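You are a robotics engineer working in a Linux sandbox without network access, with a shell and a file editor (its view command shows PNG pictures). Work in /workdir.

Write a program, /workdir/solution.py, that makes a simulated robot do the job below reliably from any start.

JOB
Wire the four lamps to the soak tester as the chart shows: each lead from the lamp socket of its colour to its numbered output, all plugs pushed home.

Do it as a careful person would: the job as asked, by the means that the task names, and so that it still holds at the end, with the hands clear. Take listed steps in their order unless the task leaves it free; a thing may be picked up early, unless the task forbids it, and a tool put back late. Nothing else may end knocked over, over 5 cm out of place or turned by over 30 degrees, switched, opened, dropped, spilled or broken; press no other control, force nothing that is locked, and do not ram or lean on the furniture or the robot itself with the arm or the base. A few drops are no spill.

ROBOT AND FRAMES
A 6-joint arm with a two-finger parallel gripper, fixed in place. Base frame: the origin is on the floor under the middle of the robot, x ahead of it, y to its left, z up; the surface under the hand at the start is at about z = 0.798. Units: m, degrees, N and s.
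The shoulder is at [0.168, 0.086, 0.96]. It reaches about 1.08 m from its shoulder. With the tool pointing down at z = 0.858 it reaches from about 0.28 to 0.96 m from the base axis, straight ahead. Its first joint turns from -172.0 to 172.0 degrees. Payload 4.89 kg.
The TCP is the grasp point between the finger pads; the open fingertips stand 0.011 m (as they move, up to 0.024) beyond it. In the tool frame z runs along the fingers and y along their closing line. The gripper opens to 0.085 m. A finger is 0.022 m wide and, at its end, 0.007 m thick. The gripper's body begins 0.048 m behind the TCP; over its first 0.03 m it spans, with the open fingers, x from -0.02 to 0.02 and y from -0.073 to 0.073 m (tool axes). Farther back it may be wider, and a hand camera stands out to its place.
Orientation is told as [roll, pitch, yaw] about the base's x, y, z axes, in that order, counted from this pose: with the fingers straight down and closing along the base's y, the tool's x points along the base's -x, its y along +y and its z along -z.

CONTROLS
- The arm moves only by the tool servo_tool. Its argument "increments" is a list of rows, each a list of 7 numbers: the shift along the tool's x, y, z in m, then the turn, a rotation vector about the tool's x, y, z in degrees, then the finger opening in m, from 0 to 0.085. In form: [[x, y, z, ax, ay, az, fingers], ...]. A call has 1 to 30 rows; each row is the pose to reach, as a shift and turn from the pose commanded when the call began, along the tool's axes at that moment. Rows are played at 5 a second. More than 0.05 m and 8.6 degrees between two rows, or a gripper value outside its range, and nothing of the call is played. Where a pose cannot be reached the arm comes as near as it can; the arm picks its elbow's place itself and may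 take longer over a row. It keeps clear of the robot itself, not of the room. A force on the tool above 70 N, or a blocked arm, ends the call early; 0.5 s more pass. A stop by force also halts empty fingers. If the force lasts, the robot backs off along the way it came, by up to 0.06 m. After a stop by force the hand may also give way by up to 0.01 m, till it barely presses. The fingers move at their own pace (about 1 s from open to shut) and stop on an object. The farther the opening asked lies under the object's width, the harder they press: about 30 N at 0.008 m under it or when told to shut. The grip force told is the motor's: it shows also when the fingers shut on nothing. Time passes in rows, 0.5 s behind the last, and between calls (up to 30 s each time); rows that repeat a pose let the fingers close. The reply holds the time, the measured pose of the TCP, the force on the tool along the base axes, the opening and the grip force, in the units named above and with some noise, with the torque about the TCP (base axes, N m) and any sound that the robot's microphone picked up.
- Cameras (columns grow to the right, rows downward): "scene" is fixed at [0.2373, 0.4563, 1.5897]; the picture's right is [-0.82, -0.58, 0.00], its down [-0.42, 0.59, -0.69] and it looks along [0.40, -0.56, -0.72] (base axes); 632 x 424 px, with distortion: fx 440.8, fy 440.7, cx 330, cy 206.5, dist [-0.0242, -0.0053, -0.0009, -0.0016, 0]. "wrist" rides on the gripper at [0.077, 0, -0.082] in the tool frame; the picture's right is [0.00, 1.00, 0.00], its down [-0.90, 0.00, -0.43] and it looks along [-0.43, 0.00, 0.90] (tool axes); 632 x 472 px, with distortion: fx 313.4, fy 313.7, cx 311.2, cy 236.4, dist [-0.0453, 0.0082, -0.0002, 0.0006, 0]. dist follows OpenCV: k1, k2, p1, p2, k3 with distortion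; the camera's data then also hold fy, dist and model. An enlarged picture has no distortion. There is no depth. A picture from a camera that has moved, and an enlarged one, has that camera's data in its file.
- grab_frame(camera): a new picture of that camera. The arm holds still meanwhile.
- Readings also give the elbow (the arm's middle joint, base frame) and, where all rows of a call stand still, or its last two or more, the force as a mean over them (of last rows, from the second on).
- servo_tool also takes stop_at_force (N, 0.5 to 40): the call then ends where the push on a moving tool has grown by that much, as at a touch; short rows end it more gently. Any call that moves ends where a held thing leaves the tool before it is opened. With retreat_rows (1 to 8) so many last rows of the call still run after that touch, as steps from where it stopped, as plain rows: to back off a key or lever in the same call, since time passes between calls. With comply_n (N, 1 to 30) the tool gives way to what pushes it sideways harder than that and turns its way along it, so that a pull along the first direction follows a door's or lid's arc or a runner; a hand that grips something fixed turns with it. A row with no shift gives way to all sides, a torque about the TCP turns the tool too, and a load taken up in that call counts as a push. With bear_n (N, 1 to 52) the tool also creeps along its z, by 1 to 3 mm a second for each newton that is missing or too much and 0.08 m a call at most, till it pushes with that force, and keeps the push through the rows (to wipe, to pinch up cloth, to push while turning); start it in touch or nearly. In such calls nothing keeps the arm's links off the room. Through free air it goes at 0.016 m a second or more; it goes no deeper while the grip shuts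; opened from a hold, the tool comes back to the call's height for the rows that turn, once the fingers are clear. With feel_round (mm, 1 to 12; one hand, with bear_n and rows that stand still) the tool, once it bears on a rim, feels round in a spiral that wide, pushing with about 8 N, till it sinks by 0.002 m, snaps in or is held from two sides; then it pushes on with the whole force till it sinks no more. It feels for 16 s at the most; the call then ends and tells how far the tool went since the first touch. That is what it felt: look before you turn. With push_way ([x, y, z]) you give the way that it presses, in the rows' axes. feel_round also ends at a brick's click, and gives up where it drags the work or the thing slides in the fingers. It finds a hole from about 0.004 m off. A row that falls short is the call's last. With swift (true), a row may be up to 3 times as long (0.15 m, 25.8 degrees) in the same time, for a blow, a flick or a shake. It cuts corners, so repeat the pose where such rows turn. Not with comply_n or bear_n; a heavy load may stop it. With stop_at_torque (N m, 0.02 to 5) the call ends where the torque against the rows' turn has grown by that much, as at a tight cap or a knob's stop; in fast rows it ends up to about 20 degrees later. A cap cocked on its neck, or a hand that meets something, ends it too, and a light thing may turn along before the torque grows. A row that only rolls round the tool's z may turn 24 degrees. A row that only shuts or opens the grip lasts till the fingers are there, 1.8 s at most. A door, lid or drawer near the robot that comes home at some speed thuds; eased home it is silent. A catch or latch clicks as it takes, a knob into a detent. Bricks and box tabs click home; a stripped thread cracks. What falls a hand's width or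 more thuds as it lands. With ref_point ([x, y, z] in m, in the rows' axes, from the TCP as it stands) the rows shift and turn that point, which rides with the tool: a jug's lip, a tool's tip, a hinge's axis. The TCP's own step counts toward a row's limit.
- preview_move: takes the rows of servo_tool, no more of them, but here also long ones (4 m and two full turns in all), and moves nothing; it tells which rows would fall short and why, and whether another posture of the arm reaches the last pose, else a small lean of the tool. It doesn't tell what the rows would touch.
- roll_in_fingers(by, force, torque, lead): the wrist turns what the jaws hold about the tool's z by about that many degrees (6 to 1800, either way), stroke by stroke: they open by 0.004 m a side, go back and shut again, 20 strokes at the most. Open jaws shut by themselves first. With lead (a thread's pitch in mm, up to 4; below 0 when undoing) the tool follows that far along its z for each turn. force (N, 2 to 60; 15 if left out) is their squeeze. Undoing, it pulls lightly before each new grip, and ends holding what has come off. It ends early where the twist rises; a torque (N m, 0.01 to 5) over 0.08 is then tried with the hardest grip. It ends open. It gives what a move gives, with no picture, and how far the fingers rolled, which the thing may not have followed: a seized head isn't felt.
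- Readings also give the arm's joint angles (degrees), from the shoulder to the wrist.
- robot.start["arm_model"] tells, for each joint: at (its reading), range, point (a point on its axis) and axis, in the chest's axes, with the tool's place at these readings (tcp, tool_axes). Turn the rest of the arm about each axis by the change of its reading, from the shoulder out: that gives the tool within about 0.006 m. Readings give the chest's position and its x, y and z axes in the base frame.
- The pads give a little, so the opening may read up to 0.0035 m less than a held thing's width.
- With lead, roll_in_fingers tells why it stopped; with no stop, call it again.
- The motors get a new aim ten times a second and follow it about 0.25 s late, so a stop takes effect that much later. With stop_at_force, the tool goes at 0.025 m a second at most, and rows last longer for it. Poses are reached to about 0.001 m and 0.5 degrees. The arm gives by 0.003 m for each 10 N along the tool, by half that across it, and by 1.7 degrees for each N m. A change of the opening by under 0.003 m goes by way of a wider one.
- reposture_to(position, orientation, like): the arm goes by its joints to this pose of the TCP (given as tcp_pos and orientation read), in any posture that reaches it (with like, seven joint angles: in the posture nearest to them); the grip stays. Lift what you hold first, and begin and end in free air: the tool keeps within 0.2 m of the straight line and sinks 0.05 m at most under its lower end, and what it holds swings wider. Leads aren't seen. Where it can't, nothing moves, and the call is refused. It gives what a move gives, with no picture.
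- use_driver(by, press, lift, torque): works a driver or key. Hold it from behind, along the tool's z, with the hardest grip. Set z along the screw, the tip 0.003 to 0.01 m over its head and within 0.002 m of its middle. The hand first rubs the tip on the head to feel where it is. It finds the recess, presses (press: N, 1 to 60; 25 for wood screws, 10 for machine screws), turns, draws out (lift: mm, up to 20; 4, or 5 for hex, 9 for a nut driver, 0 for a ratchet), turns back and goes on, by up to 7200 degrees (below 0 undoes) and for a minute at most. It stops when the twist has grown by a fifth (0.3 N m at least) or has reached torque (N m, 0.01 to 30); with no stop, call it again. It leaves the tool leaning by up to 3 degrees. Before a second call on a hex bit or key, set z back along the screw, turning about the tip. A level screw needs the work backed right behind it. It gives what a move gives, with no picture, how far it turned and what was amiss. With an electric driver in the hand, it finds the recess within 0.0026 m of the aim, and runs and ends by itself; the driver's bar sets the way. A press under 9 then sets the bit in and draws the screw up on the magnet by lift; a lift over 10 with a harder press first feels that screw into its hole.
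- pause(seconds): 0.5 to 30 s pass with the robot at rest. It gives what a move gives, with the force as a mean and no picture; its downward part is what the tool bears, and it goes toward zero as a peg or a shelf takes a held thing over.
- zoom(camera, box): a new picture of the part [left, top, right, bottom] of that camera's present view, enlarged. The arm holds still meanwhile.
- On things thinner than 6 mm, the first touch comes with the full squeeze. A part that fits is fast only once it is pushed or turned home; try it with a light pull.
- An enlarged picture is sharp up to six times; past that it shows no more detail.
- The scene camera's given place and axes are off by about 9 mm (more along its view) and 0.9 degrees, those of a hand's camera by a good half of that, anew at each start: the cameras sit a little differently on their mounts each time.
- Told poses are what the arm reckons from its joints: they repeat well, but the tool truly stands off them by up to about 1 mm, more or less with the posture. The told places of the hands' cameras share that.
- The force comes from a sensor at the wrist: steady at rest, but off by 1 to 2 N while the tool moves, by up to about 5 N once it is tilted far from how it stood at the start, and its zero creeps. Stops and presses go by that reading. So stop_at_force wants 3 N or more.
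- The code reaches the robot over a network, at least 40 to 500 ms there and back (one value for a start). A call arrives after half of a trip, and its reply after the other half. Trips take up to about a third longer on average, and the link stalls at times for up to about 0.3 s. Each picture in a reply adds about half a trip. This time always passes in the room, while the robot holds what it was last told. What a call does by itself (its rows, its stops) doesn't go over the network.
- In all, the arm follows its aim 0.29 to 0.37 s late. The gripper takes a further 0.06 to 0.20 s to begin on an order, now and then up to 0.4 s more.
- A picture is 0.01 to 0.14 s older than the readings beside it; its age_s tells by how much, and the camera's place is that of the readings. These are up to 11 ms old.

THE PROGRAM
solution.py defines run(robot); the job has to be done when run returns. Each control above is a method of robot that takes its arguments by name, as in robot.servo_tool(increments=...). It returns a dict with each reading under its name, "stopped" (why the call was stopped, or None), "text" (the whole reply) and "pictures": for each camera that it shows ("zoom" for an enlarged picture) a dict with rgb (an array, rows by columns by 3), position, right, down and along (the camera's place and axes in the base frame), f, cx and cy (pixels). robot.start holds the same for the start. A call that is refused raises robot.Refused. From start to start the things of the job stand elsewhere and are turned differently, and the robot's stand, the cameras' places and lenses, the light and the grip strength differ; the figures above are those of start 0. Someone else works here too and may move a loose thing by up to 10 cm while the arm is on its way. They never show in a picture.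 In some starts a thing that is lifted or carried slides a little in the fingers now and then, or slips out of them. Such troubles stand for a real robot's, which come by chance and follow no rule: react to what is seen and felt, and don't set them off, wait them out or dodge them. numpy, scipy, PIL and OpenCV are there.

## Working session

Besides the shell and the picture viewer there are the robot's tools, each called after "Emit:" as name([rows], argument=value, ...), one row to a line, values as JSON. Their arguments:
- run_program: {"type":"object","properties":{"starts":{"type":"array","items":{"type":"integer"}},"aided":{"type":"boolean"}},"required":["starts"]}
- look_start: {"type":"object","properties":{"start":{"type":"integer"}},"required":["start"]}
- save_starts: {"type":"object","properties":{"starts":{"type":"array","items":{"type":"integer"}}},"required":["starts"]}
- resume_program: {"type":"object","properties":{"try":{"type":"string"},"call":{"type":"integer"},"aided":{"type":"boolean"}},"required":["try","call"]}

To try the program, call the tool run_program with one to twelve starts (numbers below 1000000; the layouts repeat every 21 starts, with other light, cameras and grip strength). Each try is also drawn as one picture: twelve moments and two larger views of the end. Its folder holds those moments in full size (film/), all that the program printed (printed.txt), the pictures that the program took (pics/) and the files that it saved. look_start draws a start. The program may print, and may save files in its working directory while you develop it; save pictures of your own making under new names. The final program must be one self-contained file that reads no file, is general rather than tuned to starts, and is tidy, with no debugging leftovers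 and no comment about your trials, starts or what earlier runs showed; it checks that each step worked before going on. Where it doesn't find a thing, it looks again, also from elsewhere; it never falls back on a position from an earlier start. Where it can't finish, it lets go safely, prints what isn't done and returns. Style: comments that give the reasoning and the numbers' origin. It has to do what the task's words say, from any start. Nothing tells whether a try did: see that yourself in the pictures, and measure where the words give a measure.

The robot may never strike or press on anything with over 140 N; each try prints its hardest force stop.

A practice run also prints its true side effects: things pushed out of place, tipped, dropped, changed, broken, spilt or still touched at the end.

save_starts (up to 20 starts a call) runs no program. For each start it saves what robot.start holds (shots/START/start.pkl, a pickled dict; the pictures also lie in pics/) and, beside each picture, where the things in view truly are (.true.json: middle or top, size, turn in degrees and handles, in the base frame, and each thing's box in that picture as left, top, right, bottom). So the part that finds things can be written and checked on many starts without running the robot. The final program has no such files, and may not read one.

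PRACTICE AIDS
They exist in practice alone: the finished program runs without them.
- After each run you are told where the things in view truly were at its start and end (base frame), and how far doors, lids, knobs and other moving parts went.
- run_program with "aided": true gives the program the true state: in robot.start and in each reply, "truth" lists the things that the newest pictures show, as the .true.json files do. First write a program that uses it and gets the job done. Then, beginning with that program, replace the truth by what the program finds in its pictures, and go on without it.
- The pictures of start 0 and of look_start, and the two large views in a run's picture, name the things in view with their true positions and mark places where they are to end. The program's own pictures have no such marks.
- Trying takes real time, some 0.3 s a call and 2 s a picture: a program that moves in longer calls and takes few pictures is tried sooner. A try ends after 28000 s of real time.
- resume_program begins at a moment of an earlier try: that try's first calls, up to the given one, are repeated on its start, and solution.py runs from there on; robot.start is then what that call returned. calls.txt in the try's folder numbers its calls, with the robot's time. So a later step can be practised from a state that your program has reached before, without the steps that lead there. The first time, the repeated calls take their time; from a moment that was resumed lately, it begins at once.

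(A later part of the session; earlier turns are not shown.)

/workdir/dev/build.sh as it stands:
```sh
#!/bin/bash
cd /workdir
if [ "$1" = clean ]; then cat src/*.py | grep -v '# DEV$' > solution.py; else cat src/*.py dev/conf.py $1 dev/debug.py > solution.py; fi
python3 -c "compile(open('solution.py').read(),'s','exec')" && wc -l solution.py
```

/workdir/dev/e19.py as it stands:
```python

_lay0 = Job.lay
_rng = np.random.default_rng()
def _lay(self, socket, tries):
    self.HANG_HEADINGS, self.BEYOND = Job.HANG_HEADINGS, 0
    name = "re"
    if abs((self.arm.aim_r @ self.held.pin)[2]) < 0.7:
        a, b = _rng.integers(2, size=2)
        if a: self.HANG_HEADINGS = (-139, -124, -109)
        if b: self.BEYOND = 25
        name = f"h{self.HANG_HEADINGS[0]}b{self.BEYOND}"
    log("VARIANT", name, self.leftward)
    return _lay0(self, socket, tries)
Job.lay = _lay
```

```bash
cd /workdir; cat src/g_job.py
```

```text
# ---------------------------------------------------------------- the job

class Job:
    """Each lead goes into the tester first.  On the way there its other end is laid
    on top of a lamp, where it is then picked up for the lamp's socket."""

    # Height of a carried plug over the sockets: the lead hangs 0.24 m down from it.
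    CARRY_Z = 0.30
    HOVER = 0.015  # height of the pin over its socket, from where the hand camera sees both
    HOME = 0.0083  # a pin that is home reads 9.4 mm deep, give or take 0.35
    # Where the free plug's pin is set down, as x and as y from the middle of a lamp.  The plug
    # comes to lie some 45 mm nearer to the tester and 20 mm towards -y, which is then amid the
    # lamp's flat top, 80 mm wide.  A lead that was bent before drifts less, so later tries differ.
    LANDINGS = ((-0.16, 0.018), (-0.16, 0.012), (-0.145, 0.012), (-0.16, 0.0), (-0.13, 0.018), (-0.145, -0.01))
    # The hand's heading while the lead hangs: half-way between the lamps and the row of outputs,
    # which leaves the cord just enough twist for its arch to lean towards the finished leads.
    HANG_HEADINGS = (-124, -109, -139)

    TIME_LIMIT = 2700  # seconds, three times what the job takes; then no new step is begun

    def __init__(self, robot):
        self.arm = Arm(robot)
        self.camera = Camera(robot, self.arm)
        self.start = robot.start
        self.mishaps = (Trouble, robot.Refused)
        self.bench = self.fixture = None
        self.wiring = {}      # tester socket -> lamp socket
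        self.held = None      # the gripped plug, in tool axes
        self.lanes = []       # y of the strips of table where a lead can be put back, the freest first
        self.strayed = False  # whether a loose lead may have been left on the lamps
        self.misses = []      # places of plugs that could not be picked up
        self.stuck = False    # whether a plugged lead's free end lies where it cannot be had
        self.leftward = False  # whether the last lead's free end tended towards +y

    def colour(self, socket):
        return COLOURS[self.wiring.get(socket, socket) % 2]

    # ---- getting about

    def go(self, stations, point=np.zeros(3), step=Arm.ROW_M):
        if not self.bench.clear(stations, point):
            raise Trouble("the way is not clear")
        self.arm.move(stations, point, step)

    def travel(self, p, r):
        stations = self.bench.route(p, r)
        if stations is None:
            raise Trouble("no clear way to the next place")
        self.arm.move(stations, rest=1)

    def aim(self, target, heading, slant, distance):
        """Point the camera at a place, from as near the wanted side as the arm allows."""
        self.arm.opening = 0.0  # shut fingers hide least, and hook no cord
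        for turned, steeper in ((0, 0), (25, 0), (-25, 0), (0, 12), (0, -12), (50, 0), (-50, 0), (90, 0), (-90, 0)):
            stations = self.bench.route(*self.camera.pose_for(
                target, self.fixture.heading(heading + turned), slant + steeper, distance))
            if stations is not None:
                return self.arm.move(stations, rest=1)
        raise Trouble("no clear way to a viewpoint")

    def picture(self, target, heading, slant, distance, radius):
        self.aim(target, heading, slant, distance)
        return self.camera.zoom(target, radius)

    def withdraw(self):
        """Open, and draw the fingers back along themselves so that they hook no cord."""
        arm = self.arm
        arm.grip(max(OPEN, arm.opening))
        self.held = None
        back = -arm.aim_r[:, 2]
        for offset in (0.08 * back, 0.05 * back, 0.025 * back + 0.03 * UP, 0.04 * UP):
            stations = [(arm.aim_p + offset, arm.aim_r)]
            if self.bench.clear(stations, margin=-0.001):
                return arm.move(stations, step=0.025)

    # ---- finding the fixture and reading the chart

    def sight_fixture(self):
        """The fixture's rough place, from the first pictures or from a look round."""
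        arm, height = self.arm, 0.798  # the height that the task gives
        scene = self.start["pictures"]["scene"]
        views = [self.camera.look(), View(scene, colour_cast(scene))]
        fixture = max((find_fixture(view, height) for view in views), key=lambda found: found[1])[0]
        shoulder = arm.model.points[0]
        for bearing in (0, -45, -90, 0, 45, 90):
            heading = turn(UP * bearing)[:, 0]
            target = np.r_[(shoulder + 0.55 * heading)[:2], height]
            stations = fixture is None and arm.swing(*self.camera.pose_for(target, heading, 20, 0.5))
            if stations and arm.allows(arm.rows(stations)):
                arm.move(stations, rest=1)
                fixture = find_fixture(self.camera.look(), height)[0]
        if fixture is None:
            raise Trouble("the lamp board is not in sight")
        return fixture

    def place(self, fixture):
        self.bench = self.bench or Bench(self.arm, fixture)
        self.fixture = self.bench.fixture = fixture

    def survey(self, aside):
        """Measure the fixture's place and the camera's mounting error, and read the chart.
        All viewpoints are turned by `aside` degrees."""
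        self.place(self.sight_fixture())
        # A part of the row can be mistaken for its neighbour, so all eight rings must show.
        for slant in (12, 28, 40):
            self.aim(self.fixture.at([0.04, 0, 0]), aside, slant, 0.42)
            views = [self.camera.look()]
            fixture, rings = find_fixture(views[0], self.fixture.pose[2])
            if fixture is not None:
                self.place(fixture)
            if rings == 8:
                break
        else:
            raise Trouble("the row of lamp sockets is not all in sight")
        for heading, slant, distance in ((-90, 12, 0.42), (-75, 45, 0.19), (0, 45, 0.36)):
            self.aim(self.fixture.at([0.06, 0, 0]), heading + aside, slant, distance)
            views.append(self.camera.look())
        fixture, mount_error, misfit = calibrate(views, self.fixture, self.camera.mount_error)
        if misfit > 0.5:
            raise Trouble("the pictures of the sockets disagree")
        self.place(fixture)
        self.camera.mount_error = mount_error
        self.read(views[-1])

    def read(self, plate_view):
        middle = self.fixture.at([0.21, -0.04, 0.03])
        for heading, slant, radius in ((0, 38, 0.21), (0, 28, 0.3), (-20, 35, 0.25), (20, 35, 0.25)):
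            chart_view = self.picture(middle, heading, slant, 0.46, radius)
            for plate in (plate_view, chart_view):
                try:
                    self.bench.chart, outputs = read_chart(chart_view, plate, self.fixture)
                except Trouble as trouble:
                    print(f"Reading the chart: {trouble}.")
                    continue
                self.wiring = {output: lamp for lamp, output in enumerate(outputs)}
                return
        raise Trouble("the chart cannot be read")

    # ---- picking up

    def seated_plugs(self):
        return [self.bench.plug_in(socket) for socket in self.bench.seated]

    def loose_things(self, view, colour):
        """The loose plugs of a colour in a picture, all loose plugs, and the cords."""
        seated = self.seated_plugs()
        found = {c: [settle(plug, view, self.fixture) for plug in find_plugs(view, c, self.fixture, seated)]
                 for c in COLOURS}
        plugs = found["orange"] + found["blue"]
        return found[colour], plugs, cord_points(view, self.fixture, plugs + seated)

    def best_grip(self, plug, socket, plugs=(), cords=np.zeros((0, 3))):
        others = [other for other in plugs if np.linalg.norm(other.centre - plug.centre) > 0.012]
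        return next(self.bench.grips(plug, socket, others, cords), None)

    def missed(self, plug):
        """How often a pick went wrong at this place."""
        return sum(np.linalg.norm(place - plug.centre) < 0.01 for place in self.misses)

    def pick(self, grip, socket, views=(), neighbours=()):
        """Look again from just before the grip, in case the plug was moved, and take it.  `neighbours`
        are plugs that the fingers may now hide.  On the lamps, the earlier `views` add the plug's
        height; there its own cord, which rises behind it, would seem to lie in the way, so only the
        table's cords are minded."""
        arm, colour = self.arm, self.colour(socket)
        self.misses.append(grip.seen.centre)
        arm.opening = grip.opening
        self.travel(*grip.backed(BACK_OFF))
        for _ in range(3):
            last, view = grip, self.camera.zoom(grip.seen.centre, 0.04)
            if views:  # of three pictures, two alone give a support under 0.6
                plug, things = fit_plug([view, *views], colour, last.seen, reach=0.004), ()
                found = plug.support > 0.62
            else:
                mine, plugs, cords = self.loose_things(view, colour)
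                plug = min(mine, key=lambda p: np.linalg.norm(p.centre - last.seen.centre), default=None)
                found, things = plug is not None, ([*plugs, *neighbours], cords)
            log("pick sees", _show(plug), truth_near(last.seen.centre))  # DEV
            if not found:
                raise Trouble(f"the {colour} plug is not where it was")
            grip = self.best_grip(plug, socket, *things)
            if grip is None:
                raise Trouble(f"there is no room for the fingers at the {colour} plug")
            arm.opening = grip.opening
            if np.linalg.norm(turn_of(last.r.T @ grip.r)) > 30 or arm.joints_along([grip.backed(0.0)]) is None:
                self.travel(*grip.backed(BACK_OFF))
            elif np.linalg.norm(grip.plug.centre - last.plug.centre) > 0.012:
                self.go([grip.backed(BACK_OFF)], step=0.02)
            else:
                break
        if not self.take(grip):
            raise Trouble(f"the fingers shut to {arm.width * 1000:.1f} mm, which is no plug")
        self.misses.pop()

    def take(self, grip):
        """Make a grip from just behind it; whether the fingers then hold a plug."""
        arm = self.arm
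        arm.move([grip.backed(0.02)], step=0.02, rest=1)
        sag = arm.aim_p - arm.p
        # In the last 3 mm, a touch is only the fingertips on the surface under the plug.
        if arm.feel(grip.p + sag, grip.r, 7) and np.linalg.norm(arm.p - grip.p) > 0.003:
            raise Trouble("the fingers landed on something")
        held = grip.plug.seen_from(arm.p, arm.r)
        arm.grip(0.0)
        log("closed", arm.width, arm.force)  # DEV
        if self.has_plug():
            # The fingers centre the plug and line it up, so only its place in their plane counts.
            self.held = Plug(held.centre * [1, 0, 1], held.pin * [1, 0, 1])
        return self.has_plug()

    def has_plug(self):
        return abs(self.arm.width - 2 * PLUG_R + 0.0005) < 0.0022  # the pads give a little

    def has_anything(self):
        return self.arm.width > 0.0008

    # ---- finding a loose lead

    def table_places(self, colour):
        """Places beside the fixture to look for loose leads, the colour's usual side first."""
        side = 1 if colour == "orange" else -1
        return [self.fixture.at([0, side * y, TABLE_Z]) for y in (0.36, 0.48, -0.36, -0.48)]

    def fetch_from_table(self, socket):
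        """Take a lead that lies beside the fixture by one of its plugs; False if there is none to take."""
        colour, local = self.colour(socket), self.fixture.local
        for place in self.table_places(colour):
            self.aim(place, 90 * np.sign(local(place)[1]), 18, 0.35)
            mine, plugs, cords = self.loose_things(self.camera.look(), colour)
            grips = [self.best_grip(plug, socket, plugs, cords) for plug in mine
                     if abs(local(plug.centre)[1]) > 0.24 and self.missed(plug) < 2]
            log("table", [(_show(g.plug), round(g.cost, 1)) if g else None for g in grips])  # DEV
            if any(grips):
                grip = min(filter(None, grips), key=self.drawback)
                self.note_lanes(grip.seen.centre, cords)
                self.pick(grip, socket, neighbours=[plug for plug in plugs if plug is not grip.seen])
                return True
        return False

    def drawback(self, grip):
        """What speaks against a grip on the table.  The nearest lead goes first, so that none is drawn
        across another.  Lifting suits the wrist best by the near plug at +y and by the far plug at -y."""
        y = self.fixture.local(grip.seen.centre)[1]
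        awkward = y * (grip.seen.pin @ self.fixture.x) > 0
        return grip.cost + 15 * abs(y) + 2.5 * awkward + 5 * self.missed(grip.seen)

    def note_lanes(self, taken, cords):
        """Rank the table's lanes by how few cords cross them once the lead at `taken` is gone."""
        own, y = self.fixture.local(taken)[1], self.fixture.local(cords)[:, 1]
        y = y[np.abs(y - own) > 0.015]
        # From 7 cm beside the board, which leaves room for the hand, to the table's end.
        self.lanes = sorted(np.sign(own) * np.arange(0.32, 0.55, 0.02), key=lambda lane: np.sum(np.abs(y - lane) < 0.025))

    def plugs_on_lamps(self, colour, y):
        """The loose plugs that lie on top of the fixture about this y, the nearest first, each
        with its two pictures.  One from above finds a plug; one from the side tells its height."""
        fixture = self.fixture
        place = fixture.at([-0.07, y, STRIP_Z])
        top = self.picture(place, 0, 10, 0.33, 0.15)
        log("top", truth_of(colour))  # DEV
        sockets = [self.bench.plug_in(s) for s in self.bench.seated | set(range(8))]
        lines = []
        for pixel, half_width in thick_spots(top, colour):
            ray = top.rays(pixel)[0]
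            line = top.p + ray * (fixture.pose[2] + np.arange(0.0, 0.035, 0.003)[:, None] - top.p[2]) / ray[2]
            x, y, _ = fixture.local(line[5])
            if (half_width > 0.6 * PLUG_R * top.scale(line[5]) and x < 0.11 and abs(y) < 0.245
                    and not in_line(top, ray, sockets, 0.02)):
                lines.append(line)
        for line in sorted(lines, key=lambda line: np.linalg.norm(line[5] - place))[:3]:
            side = self.picture(line[5], -110, 45, 0.21, 0.07)
            plug = plug_at([top, side], colour, line)
            log("side", _show(plug))  # DEV
            if plug is not None:
                yield plug, (top, side)

    def fetch_from_lamps(self, socket):
        """Take a lead that was left on the lamps by one of its plugs; False if there is none to take."""
        for y in (0.12, -0.12):
            for plug, views in self.plugs_on_lamps(self.colour(socket), y):
                grip = self.missed(plug) < 2 and self.best_grip(plug, socket)
                if grip:
                    self.pick(grip, socket, views)
                    return True
        return False
< truncated lines 288-474 >
... y %.1f tilt %.1f" % ((seen.tip - self.held.tip) @ self.held.pin * 1e3, (seen.tip - self.held.tip) @ across * 1e3, seen.centre[1] * 1e3, np.degrees(np.arcsin(seen.pin @ across))))  # DEV
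            # Half a pad's width off, it would not be held: then another cord has spoilt the picture.
            if seen is None or abs((seen.centre - self.held.centre) @ across) > FINGER_HALF:
                hidden += 1
                if hidden == 2:
                    break
                self.stand_off(socket)
            elif abs((seen.tip - self.held.tip) @ across) < 0.0015 and abs(seen.pin @ across) < 0.07:
                # That depth and a tilt of 4 degrees are within the picture's doubt.
                self.held = Plug(seen.centre - across * ((seen.centre - self.held.centre) @ across), self.held.pin)
                break
            else:
                self.held = Plug(seen.centre, seen.pin * [1, 0, 1])
        ring = find_ring(view, socket, mouth, 0.004)
        log("ring", None if ring is None else (ring - mouth) @ np.c_[level(r[:, 2]), r[:, 1]] * 1e3)  # DEV
        if ring is None:  # then the fingers' middle is the better guide
            self.held = Plug(self.held.centre * [1, 0, 1], self.held.pin)
            return mouth, r
        return mouth + r[:, 1] * ((ring - mouth) @ r[:, 1]), r

    def push(self, mouth, r, depth):
        """Aim the pin this deep into a socket; gives the depth reached.  The arm yields by
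        about 0.45 mm for each newton, so the aim sets the force."""
        arm = self.arm
        poses = arm.rows([(mouth - depth * UP, r)], self.held.tip, 0.003)
        if not arm.play(poses + poses[-1:] * 2) and not self.has_plug():
            raise Trouble(f"the plug left the fingers: {arm.stopped}")
        log("push", round(depth * 1e3, 1), (self.held.placed(arm.p, arm.r).tip - mouth) @ np.c_[level(r[:, 2]), r[:, 1], UP] * 1e3, arm.force)  # DEV
        return mouth[2] - self.held.placed(arm.p, arm.r).tip[2]

    def insert(self, mouth, r):
        """Feel for the socket and push the pin in; gives the place where it went in, or None."""
        arm = self.arm
        # The picture tells least along the fingers' heading, so the pin tries that way first.
        for ahead, aside in ((0, 0), (2, 0), (-2, 0), (0, 2), (0, -2), (4, 0), (-4, 0),
                             (2, 2), (-2, -2), (2, -2), (-2, 2), (6, 0), (-6, 0)):
            aim = mouth + (ahead * level(r[:, 2]) + aside * r[:, 1]) * 1e-3
            lifted = np.r_[(arm.aim_p + arm.aim_r @ self.held.tip)[:2], mouth[2] + 0.003]
            arm.move([(lifted, r), (aim + 0.003 * UP, r)], self.held.tip, step=0.008)
            # The socket's face stops the pin within 1 mm and its rim within 2.  Its mouth lets
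            # the pin in under about 6 N, and the plug snaps home under about 12 N.
            if all(self.push(aim, r, depth) > least
                   for depth, least in ((0.0045, 0.001), (0.007, 0.0022), (0.0155, 0.005))):
                return aim
        return None

    def pull(self, socket):
        """Draw the held plug straight up, out of the socket."""
        arm = self.arm
        pops = arm.sounds["pop"]
        arm.play(arm.rows([(arm.p + 0.025 * UP, arm.aim_r)], step=0.005))
        popped, arm.sounds["pop"] = arm.sounds["pop"] > pops, pops  # this pop is meant
        if not popped and not self.has_plug():
            self.held = None
            raise Trouble("the fingers slipped off the plug")
        self.bench.seated.discard(socket)

    def plug_in(self, socket):
        """Push the held plug home.  If it stops short, another cord may be caught under it
        or under the fingers, so it is drawn out and brought up again from the side."""
        arm = self.arm
        for last in (False, False, True):
            mouth, r = self.line_up(socket)
            room = next(self.bench.plugging_axes(self.held, socket), None) is not None
            snaps, aim = arm.sounds["snap"], self.insert(mouth, r)
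            if aim is not None:
                self.bench.seated.add(socket)
                if arm.sounds["snap"] == snaps:
                    self.push(aim, r, 0.02)
                home = self.ease_off(aim, r) > self.HOME and arm.sounds["snap"] > snaps
                if home or last or not room:
                    break
            self.pull(socket)
            self.stand_off(socket)
        else:
            raise Trouble("the pin does not find the socket")
        self.withdraw()
        if not home:  # the fingertips may have been in the way
            self.attempt("Pressing a plug home", self.press_home, socket)
        if arm.sounds["snap"] == snaps:
            self.unplug(socket)
            raise Trouble("the plug does not snap home")

    def ease_off(self, mouth, r):
        """Take the push back to about 2 N, so that the opening hand does not spring; gives the pin's depth."""
        return self.push(mouth, r, mouth[2] - self.held.placed(self.arm.p, self.arm.r).tip[2] + 0.001)

    def hold(self, socket, higher=0.0, heading=-40):
        """Take hold of the plug that stands in a socket.  At the tester, the fingers point as nearly
        along `heading` as they can; along the row of outputs they might lie on a neighbour's cord."""
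        arm, plug = self.arm, Plug(self.bench.plug_in(socket).along(-higher), -UP)
        wanted = self.fixture.heading(0 if socket < 8 else heading)
        for slant in (SLANT, 35, 30):
            r = max(self.bench.plugging_axes(Grip(plug, self.fixture.x, slant).held, socket),
                    key=lambda r: level(r[:, 2]) @ wanted, default=None)
            if r is not None:
                break
        else:
            raise Trouble("there is no room to take hold of the plug")
        grip = Grip(plug, -level(r[:, 2]), slant)
        arm.opening = grip.opening
        self.travel(*grip.backed(BACK_OFF))
        if not self.take(grip):
            if arm.width < PLUG_R:
                self.bench.seated.discard(socket)
            raise Trouble("the fingers found no plug in the socket")

    def press_home(self, socket):
        """Push a plug that stands in its socket to the end, with a grip 4 mm higher than usual."""
        self.hold(socket, 0.004)
        mouth, r = self.fixture.sockets[socket], self.arm.aim_r
        self.push(mouth, r, 0.018)  # 26 N if it is home already
        self.ease_off(mouth, r)
        self.withdraw()

    def unplug(self, socket):
        """Take hold of a seated plug and pull it out.  The cord keeps a bend that draws the free end
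        aside, so the new grip is turned from the usual -68 degrees, against that drift."""
        self.hold(socket, heading=-84 if self.leftward else -40)
        self.pull(socket)

    # ---- mishaps

    def lying(self, place, heading, slant=SLANT):
        """A grip on a plug that lies flat, 1 mm over a place in the fixture's frame."""
        return Grip(Plug(self.fixture.at(place) + (PLUG_R + 0.001) * UP, self.fixture.heading(heading)), UP, slant)

    def lay_out(self):
        """Lift the held lead clear and draw it out along a free lane of the table, to be gripped afresh."""
        arm, fixture, centre = self.arm, self.fixture, self.held.centre
        for lane in self.lanes:
            for heading in np.sign(lane) * np.array([-35, -70, 35, 70]):
                grip = self.lying([0.13, lane, TABLE_Z], heading, 70)  # steep, to keep the wrist off the table
                # The free end touches down at about x = -0.14; from then on it is only ever pulled.
                down = [(grip.p + grip.r @ centre - back * fixture.x + up * UP, grip.r)
                        for back, up in ((0.2, 0.25), (0.07, 0.17), (0, 0.03))]
                if self.hoist(fixture.at([-0.07, lane, self.CARRY_Z]), down):
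                    arm.rest(4.0)
                    arm.move(down, centre, step=0.02)
                    arm.feel(grip.p, grip.r, 4)
                    self.strayed = not self.has_anything()
                    return self.withdraw()
        raise Trouble("no clear way to a free lane")

    def set_down(self, y=None):
        """Lower the held plug onto the lamp nearest to this y, or to the hand, to be gripped afresh."""
        arm = self.arm
        y = self.fixture.local(arm.aim_p)[1] if y is None else y
        place = [-0.095, min(STRIP_Y, key=lambda strip: abs(strip - y)), STRIP_Z]
        risen = (arm.aim_p + max(0.03, 0.1 - self.fixture.local(arm.aim_p)[2]) * UP, arm.aim_r)
        grips = [self.lying(place, heading) for heading in range(0, 360, 30)]
        for grip in sorted(grips, key=lambda grip: np.linalg.norm(turn_of(arm.aim_r.T @ grip.r))):
            stations = [risen, (grip.p + 0.07 * UP, grip.r), (grip.p + 0.025 * UP, grip.r)]
            if self.bench.clear(stations):
                arm.move(stations, step=0.025, rest=1)
                arm.feel(grip.p, grip.r, 4)
                break
        self.withdraw()

    def attempt(self, what, step, *arguments, put_down=()):
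        """Run a step.  After a mishap in it, tell so, put down what the fingers still hold in the
        first of the given ways that works, and draw back for the next try."""
        try:
            step(*arguments)
            return True
        except self.mishaps as trouble:
            print(f"{what}: {trouble}.")
        self.arm.rest(0.5)
        for tidy in [*put_down, self.withdraw] if self.bench else []:
            try:
                (tidy if self.held is not None and self.has_anything() else self.withdraw)()
                break
            except self.mishaps as trouble:
                print(f"Letting go: {trouble}.")
        return False

    # ---- the order of work

    def first_end(self, output, anchor, tries):
        """Put a lead into the output, with its free end laid ready.  The lead is a loose one,
        or the one in socket `anchor`, whose free end cannot be had as it lies."""
        if anchor is None:
            self.fetch(output)
        else:
            self.unplug(anchor)
        self.strayed = True  # until it is in the socket or back on the table
        self.lay(output, tries)
        self.plug_in(output)
        self.strayed = output not in self.bench.seated

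    def second_end(self, anchor, socket):
        """Put the free end of the lead in socket `anchor` into its own socket."""
        found = (found for found in self.plugs_on_lamps(self.colour(socket), SOCKETS[anchor, 1])
                 if np.linalg.norm(found[0].centre - self.fixture.sockets[anchor]) < CORD_LENGTH)
        plug, views = next(found, (None, None))
        if plug:
            self.leftward = self.fixture.local(plug.centre)[1] > self.lamp_before(anchor) + 0.02
        # A plug that lies among the sockets may have its cord round another.
        grip = plug and self.fixture.local(plug.centre)[0] < -0.035 and self.missed(plug) < 2 and self.best_grip(plug, socket)
        if not grip:
            self.stuck = True
            raise Trouble("the free end cannot be gripped where it lies")
        self.pick(grip, socket, views)
        self.carry_to(socket, anchor)
        self.plug_in(socket)

    def wire(self, output):
        """Connect one output to its lamp socket, from whatever state its lead is in."""
        lamp, seated, what = self.wiring[output], self.bench.seated, f"Output {output - 7}"
        layings, fumbles, self.stuck = 0, 0, False
        while self.arm.time < self.TIME_LIMIT:
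            if self.arm.sounds["pop"]:  # some plug was pulled out by its cord
                self.attempt("Checking the plugs", self.inspect)
            anchor = next((socket for socket in (output, lamp) if socket in seated), None)
            if output in seated and lamp in seated:
                return
            if anchor is not None and not self.stuck and fumbles < 3:
                self.attempt(what, self.second_end, anchor, output + lamp - anchor,
                             put_down=[functools.partial(self.set_down, SOCKETS[anchor, 1])])
                fumbles += 1
            elif layings < 2 * len(self.LANDINGS):
                self.attempt(what, self.first_end, output, anchor, layings, put_down=[self.lay_out, self.set_down])
                layings, fumbles, self.stuck = layings + 1, 0, False
            else:
                return

    def inspect(self):
        """Look whether all plugs are still home.  Each was heard and felt to snap in, so one that is
        hidden from all sides is pressed again only if a pop was heard that nothing else explains."""
        pops = self.arm.sounds.pop("pop", 0)
        shown = {socket: set() for socket in self.bench.seated}
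        for heading, slant in ((0, 45), (-30, 42), (30, 42), (-60, 45), (60, 45), (0, 34)):
            for y in LAMP_Y:
                near = [s for s in shown if abs(SOCKETS[s, 1] - y) < PITCH and not shown[s] & {"home", "empty"}]
                if near:
                    view = self.picture(self.fixture.at([0.04, y, 0.025]), heading, slant, 0.27, 0.065)
                    for s in near:
                        shown[s].add(socket_shows(view, s, self.colour(s), self.fixture.sockets[s]))
                    log("inspect", heading, slant, y, {s: shown[s] for s in near if "home" not in shown[s]})  # DEV
        empty = {s for s in shown if "empty" in shown[s]}
        high = {s for s in shown if "high" in shown[s] and not shown[s] & {"home", "empty"}}
        hidden = {s for s in shown if shown[s] == {None}}
        log("verdict", pops, empty, high, hidden)  # DEV
        self.bench.seated -= empty
        for socket in high | hidden if pops > len(empty | high) else high:
            self.attempt("A plug that is not seen to be home", self.press_home, socket)

    def unwired(self):
        return [output for output, lamp in self.wiring.items() if not {output, lamp} <= self.bench.seated]

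    def work(self):
        if not any(self.attempt("Finding the fixture and the chart", self.survey, aside) for aside in (0, 15, -15, 0)):
            return
        for _ in range(3):
            # From the last output to the first, so that the hand has the free ones to lean over.
            for output in sorted(self.unwired(), reverse=True):
                self.wire(output)
            checked = self.attempt("Checking the plugs", self.inspect) and not self.arm.sounds["pop"]
            if checked and not self.unwired() or self.arm.time > self.TIME_LIMIT:
                break
        self.attempt("Leaving", self.aim, self.fixture.at([0.04, 0, 0]), 0, 30, 0.42)


def run(robot):
    job = Job(robot)
    job.work()
    if not job.wiring:
        print("Not done: the lamp board or the chart could not be made out, so nothing was wired.")
    for output in job.unwired():
        lamp = job.wiring[output]
        print(f"Not done: lamp {'ABCD'[lamp // 2]}, {job.colour(lamp)} lead, to output {output - 7}.")
    if job.wiring and not job.unwired():
        print("All eight leads are plugged in as the chart shows.")
```

```bash
cd /workdir; sed -n 286,478p src/g_job.py
```

```text
                    return True
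        return False

    def move_by_cord(self, colour, places):
        """Pinch a cord at one of the places and lay its lead out afresh; False if none is to be had."""
        arm, fixture = self.arm, self.fixture
        for place in places:
            views = [self.picture(place, heading, slant, 0.33, 0.16) for heading, slant in ((0, 8), (-90, 30), (0, 38))]
            _, plugs, cords = self.loose_things(views[0], colour)
            # Only a cord that lies flat shows at the same place from all sides.  Those among
            # the sockets belong to leads that are plugged in.
            x, y, _ = fixture.local(cords).T
            flat = np.min([view.sample(colour, cords, 0.0) for view in views], axis=0) > PURE[colour]
            points = cords[flat & ((x < -0.05) | (np.abs(y) > 0.255))][::5]
            pose = self.bench.pinch(points[np.argsort(np.linalg.norm(points - place, axis=1))], plugs, cords)
            log("cords", len(cords), len(points), pose and fixture.local(pose[0]))  # DEV
            if pose is None:
                continue
            if abs(fixture.local(place)[1]) > 0.255:
                self.note_lanes(pose[0], cords)
            (p, r), arm.opening = pose, PINCH
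            self.travel(p + 0.06 * UP, r)
            arm.move([(p + 0.03 * UP, r)], rest=1)
            if arm.feel(p - 0.003 * UP, r, 4) and arm.p[2] > p[2] + 0.003:
                raise Trouble("the fingers landed on something")
            arm.move([(arm.p + 0.0005 * UP, r)])
            arm.grip(0.0)
            log("pinched", arm.width, arm.p - p, arm.force)  # DEV
            if not self.has_anything():
                raise Trouble("the fingers missed the cord")
            self.held = Plug([0, 0, TIP_Z], [1, 0, 0])
            self.lay_out()
            return True
        return False

    def fetch(self, socket):
        """Take a loose lead of the socket's colour by one of its plugs.  Where no plug has room
        round it, a lead is first moved by its cord."""
        colour = self.colour(socket)
        if self.strayed:  # it must not stay on the lamps, to be taken for another lead's free end
            if self.fetch_from_lamps(socket):
                return
            self.move_by_cord(colour, [self.fixture.at([-0.11, y, STRIP_Z]) for y in (0.12, -0.12)])
        if not (self.fetch_from_table(socket)
                or self.move_by_cord(colour, self.table_places(colour)) and self.fetch_from_table(socket)):
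            self.strayed = True  # so the next try searches the lamps too
            raise Trouble(f"no loose {colour} lead can be had")

    # ---- laying the free end

    def lamp_before(self, socket):
        """The y of the lamp that stands in the socket's column."""
        return min(LAMP_Y, key=lambda y: abs(y - SOCKETS[socket, 1]))

    def landing(self, socket, tries):
        """Where to let the free end down.  The cord draws it a fifth of the way to the output's column."""
        (x, aside), lamp = self.LANDINGS[tries % len(self.LANDINGS)], self.lamp_before(socket)
        return self.fixture.at([x, lamp + aside - (SOCKETS[socket, 1] - lamp) / 5, STRIP_Z])

    def descent(self, target, hang, socket, final, heading):
        """Stations of the held plug.  It stands the free one on the target and circles down about it
        at the lead's length, so that the free one tips over after it and is never pushed."""
        mouth = self.fixture.sockets[socket]
        down, end = target + (PLUG_HALF + PIN - 0.002) * UP - hang, mouth + 0.06 * UP
        first = unit(down - target)
        sweep = turn_of(turn_onto(first, unit(end - target)))
        circle = [target + radius * turn(sweep * share) @ first
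                  for share, radius in ((0.25, 0.243), (0.5, 0.248), (0.75, 0.25))]
        # The plug's back leans towards the target, so the cord falls that way, clear of the hand.
        tilt = np.cross(UP, level(target - mouth))
        swivel = turn_of(turn_onto(level(final[:, 2]), self.fixture.heading(heading)))
        return [(place, turn(tilt * lean) @ turn(swivel * share) @ final)
                for place, lean, share in zip([down, *circle, end], (32, 32, 30, 25, 0), (1, 1, 1, 0.5, 0))]

    def lay(self, socket, tries):
        """Lift the lead clear, let its free end down on a lamp, and go on to the socket."""
        arm, fixture, centre = self.arm, self.fixture, self.held.centre
        # A board that stands close leaves the upper arm little room, so the end may have to land further on.
        for final, further, heading in itertools.product(
                self.plugging_axes(socket), (0, 0.015, 0.03, 0.05), self.HANG_HEADINGS):
            target = self.landing(socket, tries) + further * fixture.x
            hang = 0.055 * fixture.heading(heading - 30) - 0.21 * UP  # about here hangs the free plug, from the held one
            stations = self.descent(target, hang, socket, final, heading)
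            if self.hoist(np.r_[stations[0][0][:2], fixture.pose[2] + self.CARRY_Z], stations):
                break
        else:
            raise Trouble("no clear way to lift the lead")
        log("laying", further, heading, fixture.local(final[:, 2] + fixture.pose[:3]))  # DEV
        arm.rest(6.0)  # the swing takes this long to die away
        if not self.has_plug():
            raise Trouble("the plug has slipped")
        hang = self.hanging(self.colour(socket), hang)
        self.leftward = hang @ fixture.y > 0.005
        (down, _), *circle = self.descent(target, hang, socket, final, heading)
        if not self.bench.clear([(down, arm.aim_r), *circle], centre, margin=0.0):
            (down, _), *circle = stations
        arm.glide([down + 0.02 * UP, down], centre, step=0.012)
        arm.move(circle, centre, step=0.02)

    def hoist(self, above, then):
        """Raise the held lead until it hangs free, and take its plug across to a place from which
        that can follow the stations `then`.  False if there is no such way."""
        arm, fixture, centre, r = self.arm, self.fixture, self.held.centre, then[0][1]
        start, end = (arm.aim_p + 0.03 * UP, arm.aim_r), (above - r @ centre, r)
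        q, q_end, onward = arm.joints_along([start]), arm.model.solve(*end), arm.rows(then, centre, start=end)
        if q is None or q_end is None or not self.bench.passable(onward, q_end, 0.002):
            return False
        plug, z = self.held.placed(arm.aim_p, arm.aim_r), fixture.local(above)[2]
        y, spin, over = fixture.local(plug.centre)[1], 0.0, -0.09
        if abs(plug.pin[2]) < 0.7:
            # A lead that lies stretched out is lifted over its free end, and turned only when it hangs.
            # So that end is neither dragged nor swung against the board.  The wrist has room to the left.
            spin = (turn_of(turn_onto(level(r @ self.held.pin), level(plug.pin)))[2] + 90) % 360 - 90 + self.BEYOND
            over = min(0.1, fixture.local(plug.along(-0.24))[0])
        # On the table it stays 6 cm beside the board, but may have to come in for the arm's reach.
        lanes = [y] if abs(y) < 0.25 else np.sign(y) * np.arange(max(abs(y), 0.31), 0.309, -0.06)
        for x, share, lane in itertools.product((-0.09, -0.04, 0.02, 0.08), (1, 0.8, 0.6, 0), lanes):
            top, *turning = [(fixture.at([x + t * max(0.0, over - x), lane, z]), turn(UP * t * spin) @ r)
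                             for t in np.linspace(share, 0, 4)]
            top = (top[0] - top[1] @ centre, top[1])
            rising, turning = arm.swing(*top, start, q[0]), arm.rows(turning, centre, start=top)
            if rising and self.bench.clear([start, *rising, *turning, end, *onward], margin=0.002):
                log("hoist", x, share, round(lane - y, 3), round(spin), round(over, 2))  # DEV
                arm.lift([start, *rising])
                arm.move(turning)
                arm.glide([above], centre)
                return True
        return False

    BEYOND = 0

    def hanging(self, colour, hang):
        """Where the free plug hangs, from the held one; `hang` if it is not to be seen."""
        held = self.held.placed(self.arm.p, self.arm.r).centre
        view = self.camera.zoom(held + hang, 0.09)
        sockets = [self.bench.plug_in(socket) for socket in range(16)]
        for pixel, half_width in sorted(thick_spots(view, colour), key=lambda spot: -spot[1]):
            ray = view.rays(pixel)[0]
            guess = view.p + ray * (held[2] + hang[2] - view.p[2]) / ray[2]
            if (0.7 < half_width / (PLUG_R * view.scale(guess)) < 1.3 and not in_line(view, ray, sockets)
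                    and np.linalg.norm(guess - held - hang) < 0.09):
                plug = fit_plug([view], colour, Plug(guess, -UP), reach=0.005, slack=(0.004, 5.0))
                return (plug.centre if plug.support > 0.6 else guess) - held
        return hang

    def carry_to(self, socket, anchor):
        """Take the second end to its socket, over the arches of the leads already there."""
        arm, r = self.arm, self.plugging_axes(socket)[0]
        here, mouth = self.held.placed(arm.aim_p, arm.aim_r).centre, self.fixture.sockets[socket]
        slack = here + 0.03 * UP + 0.015 * level(self.fixture.sockets[anchor] - here)
        top = mouth + 0.11 * UP - 0.03 * level(r[:, 2])
        self.go([(slack, arm.aim_r, 0.015), (top, r)], self.held.centre, step=0.025)
        self.stand_off(socket)

    def stand_off(self, socket):
        """Come down short of the socket.  Going on level from there, the hand pushes other
        cords aside, where from above it would press them down and catch them under the plug."""
        r, hover = self.arm.aim_r, self.fixture.sockets[socket] + self.HOVER * UP
        for back in (0.035, 0.02, 0.0):
            stations = [(hover - back * level(r[:, 2]), r)]
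            if self.bench.clear(stations + [(hover, r)], self.held.tip, margin=0.001):
                return self.arm.move(stations, self.held.tip, step=0.025)

    # ---- plugging in

    def plugging_axes(self, socket):
        """All tool axes that get the held plug home, or else far enough in to stand for a fresh grip."""
        for depth in (PIN, 0.006):
            options = list(self.bench.plugging_axes(self.held, socket, depth))
            if options:
                return options
        raise Trouble("the plug sits badly in the fingers")

    def line_up(self, socket):
        """Hover over the socket and measure the plug in the fingers.  Gives the socket's
        place, corrected sideways by the same picture, and the tool axes."""
        arm, mouth, hidden = self.arm, self.fixture.sockets[socket], 0
        for _ in range(5):
            r = min(self.plugging_axes(socket), key=lambda r: np.linalg.norm(turn_of(arm.aim_r.T @ r)))
            if np.linalg.norm(turn_of(arm.aim_r.T @ r)) > 45:
                raise Trouble("the plug sits badly in the fingers")
            arm.move([(mouth + self.HOVER * UP, r)], self.held.tip, step=0.015, rest=2)
            arm.recentre()
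            view = self.camera.zoom(mouth + 0.022 * UP, 0.04)
            if not self.has_plug():
                raise Trouble("the plug has slipped")
            seen = fit_held(view, self.colour(socket), self.held.placed(arm.p, arm.r))
            seen, across = seen and seen.seen_from(arm.p, arm.r), np.cross([0, 1, 0], self.held.pin)
            log("held:", seen and "slide %.1f depth %.1f y %.1f tilt %.1f" % ((seen.tip - self.held.tip) @ self.held.pin * 1e3, (seen.tip - self.held.tip) @ across * 1e3, seen.centre[1] * 1e3, np.degrees(np.arcsin(seen.pin @ across))))  # DEV
            # Half a pad's width off, it would not be held: then another cord has spoilt the picture.
            if seen is None or abs((seen.centre - self.held.centre) @ across) > FINGER_HALF:
                hidden += 1
                if hidden == 2:
```

```bash
cd /workdir; dev/build.sh dev/e19.py; cat dev/conf.py; tail -30 runs/035_start33/log.txt
```

```text
1963 solution.py


TRACE_IN = ["wire", "pick", "take", "lay", "plug_in", "unplug", "set_down", "press_home", "move_by_cord", "lay_out", "inspect", "fetch_from_lamps"]
TRACE_OUT = ["hanging"]
Job.TIME_LIMIT = 1800
[100s c53 p13] > pick Grip(c=[-0.106 -0.205  0.019] pin=[-0.731  0.683 -0.009] cost=0.0 held=[-3.129  0.    22.501] 40) 6 [. .]
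[105s c56 p14] pick sees Plug(c=[-0.106 -0.205  0.018] pin=[-0.728  0.685 -0.008] s=0.82) ['TRUE c=[-0.106 -0.205  0.019] yaw=137 tilt=90']
[105s c56 p14] > take Grip(c=[-0.106 -0.205  0.018] pin=[-0.728  0.685 -0.008] cost=0.0 held=[-3.129  0.    22.501] 40)
[111s c59 p14] closed 0.0149 [-0.11  3.1   0.4 ]
[117s c63 p14] > plug_in 6
[119s c65 p15] held: slide -0.9 depth -0.8 y 0.9 tilt -1.1
[119s c65 p15] ring [0.29  0.471]
[122s c67 p15] push 4.5 [-0.389 -0.171 -2.487] [-1.17 -2.26  4.38]
[123s c68 p15] push 7.0 [-0.389 -0.332 -3.986] [-2.03 -2.53  7.19]
[125s c69 p15] SOUND heard: snap
[125s c69 p15] push 15.5 [-0.227 -0.171 -9.368] [-3.13 -2.62 13.97]
[127s c70 p15] push 10.4 [-0.354 -0.132 -9.316] [-1.71 -3.9   3.25]
[130s c73 p15] > wire 14
[130s c73 p15] > wire 13
[130s c73 p15] > wire 12
[130s c73 p15] > wire 11
[130s c73 p15] > wire 10
[130s c73 p15] > wire 9
[130s c73 p15] > wire 8
[130s c73 p15] > inspect
[132s c76 p16] inspect 0 45 -0.18 {}
[132s c76 p16] verdict 0 set() set() set()
[135s c78 p16] PRINT Not done: lamp A, orange lead, to output 3.
[135s c78 p16] PRINT Not done: lamp A, blue lead, to output 1.
[135s c78 p16] PRINT Not done: lamp B, orange lead, to output 2.
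[135s c78 p16] PRINT Not done: lamp B, blue lead, to output 5.
[135s c78 p16] PRINT Not done: lamp C, orange lead, to output 4.
[135s c78 p16] PRINT Not done: lamp C, blue lead, to output 7.
[135s c78 p16] PRINT Not done: lamp D, blue lead, to output 6.
[135s c78 p16] END real 239
```

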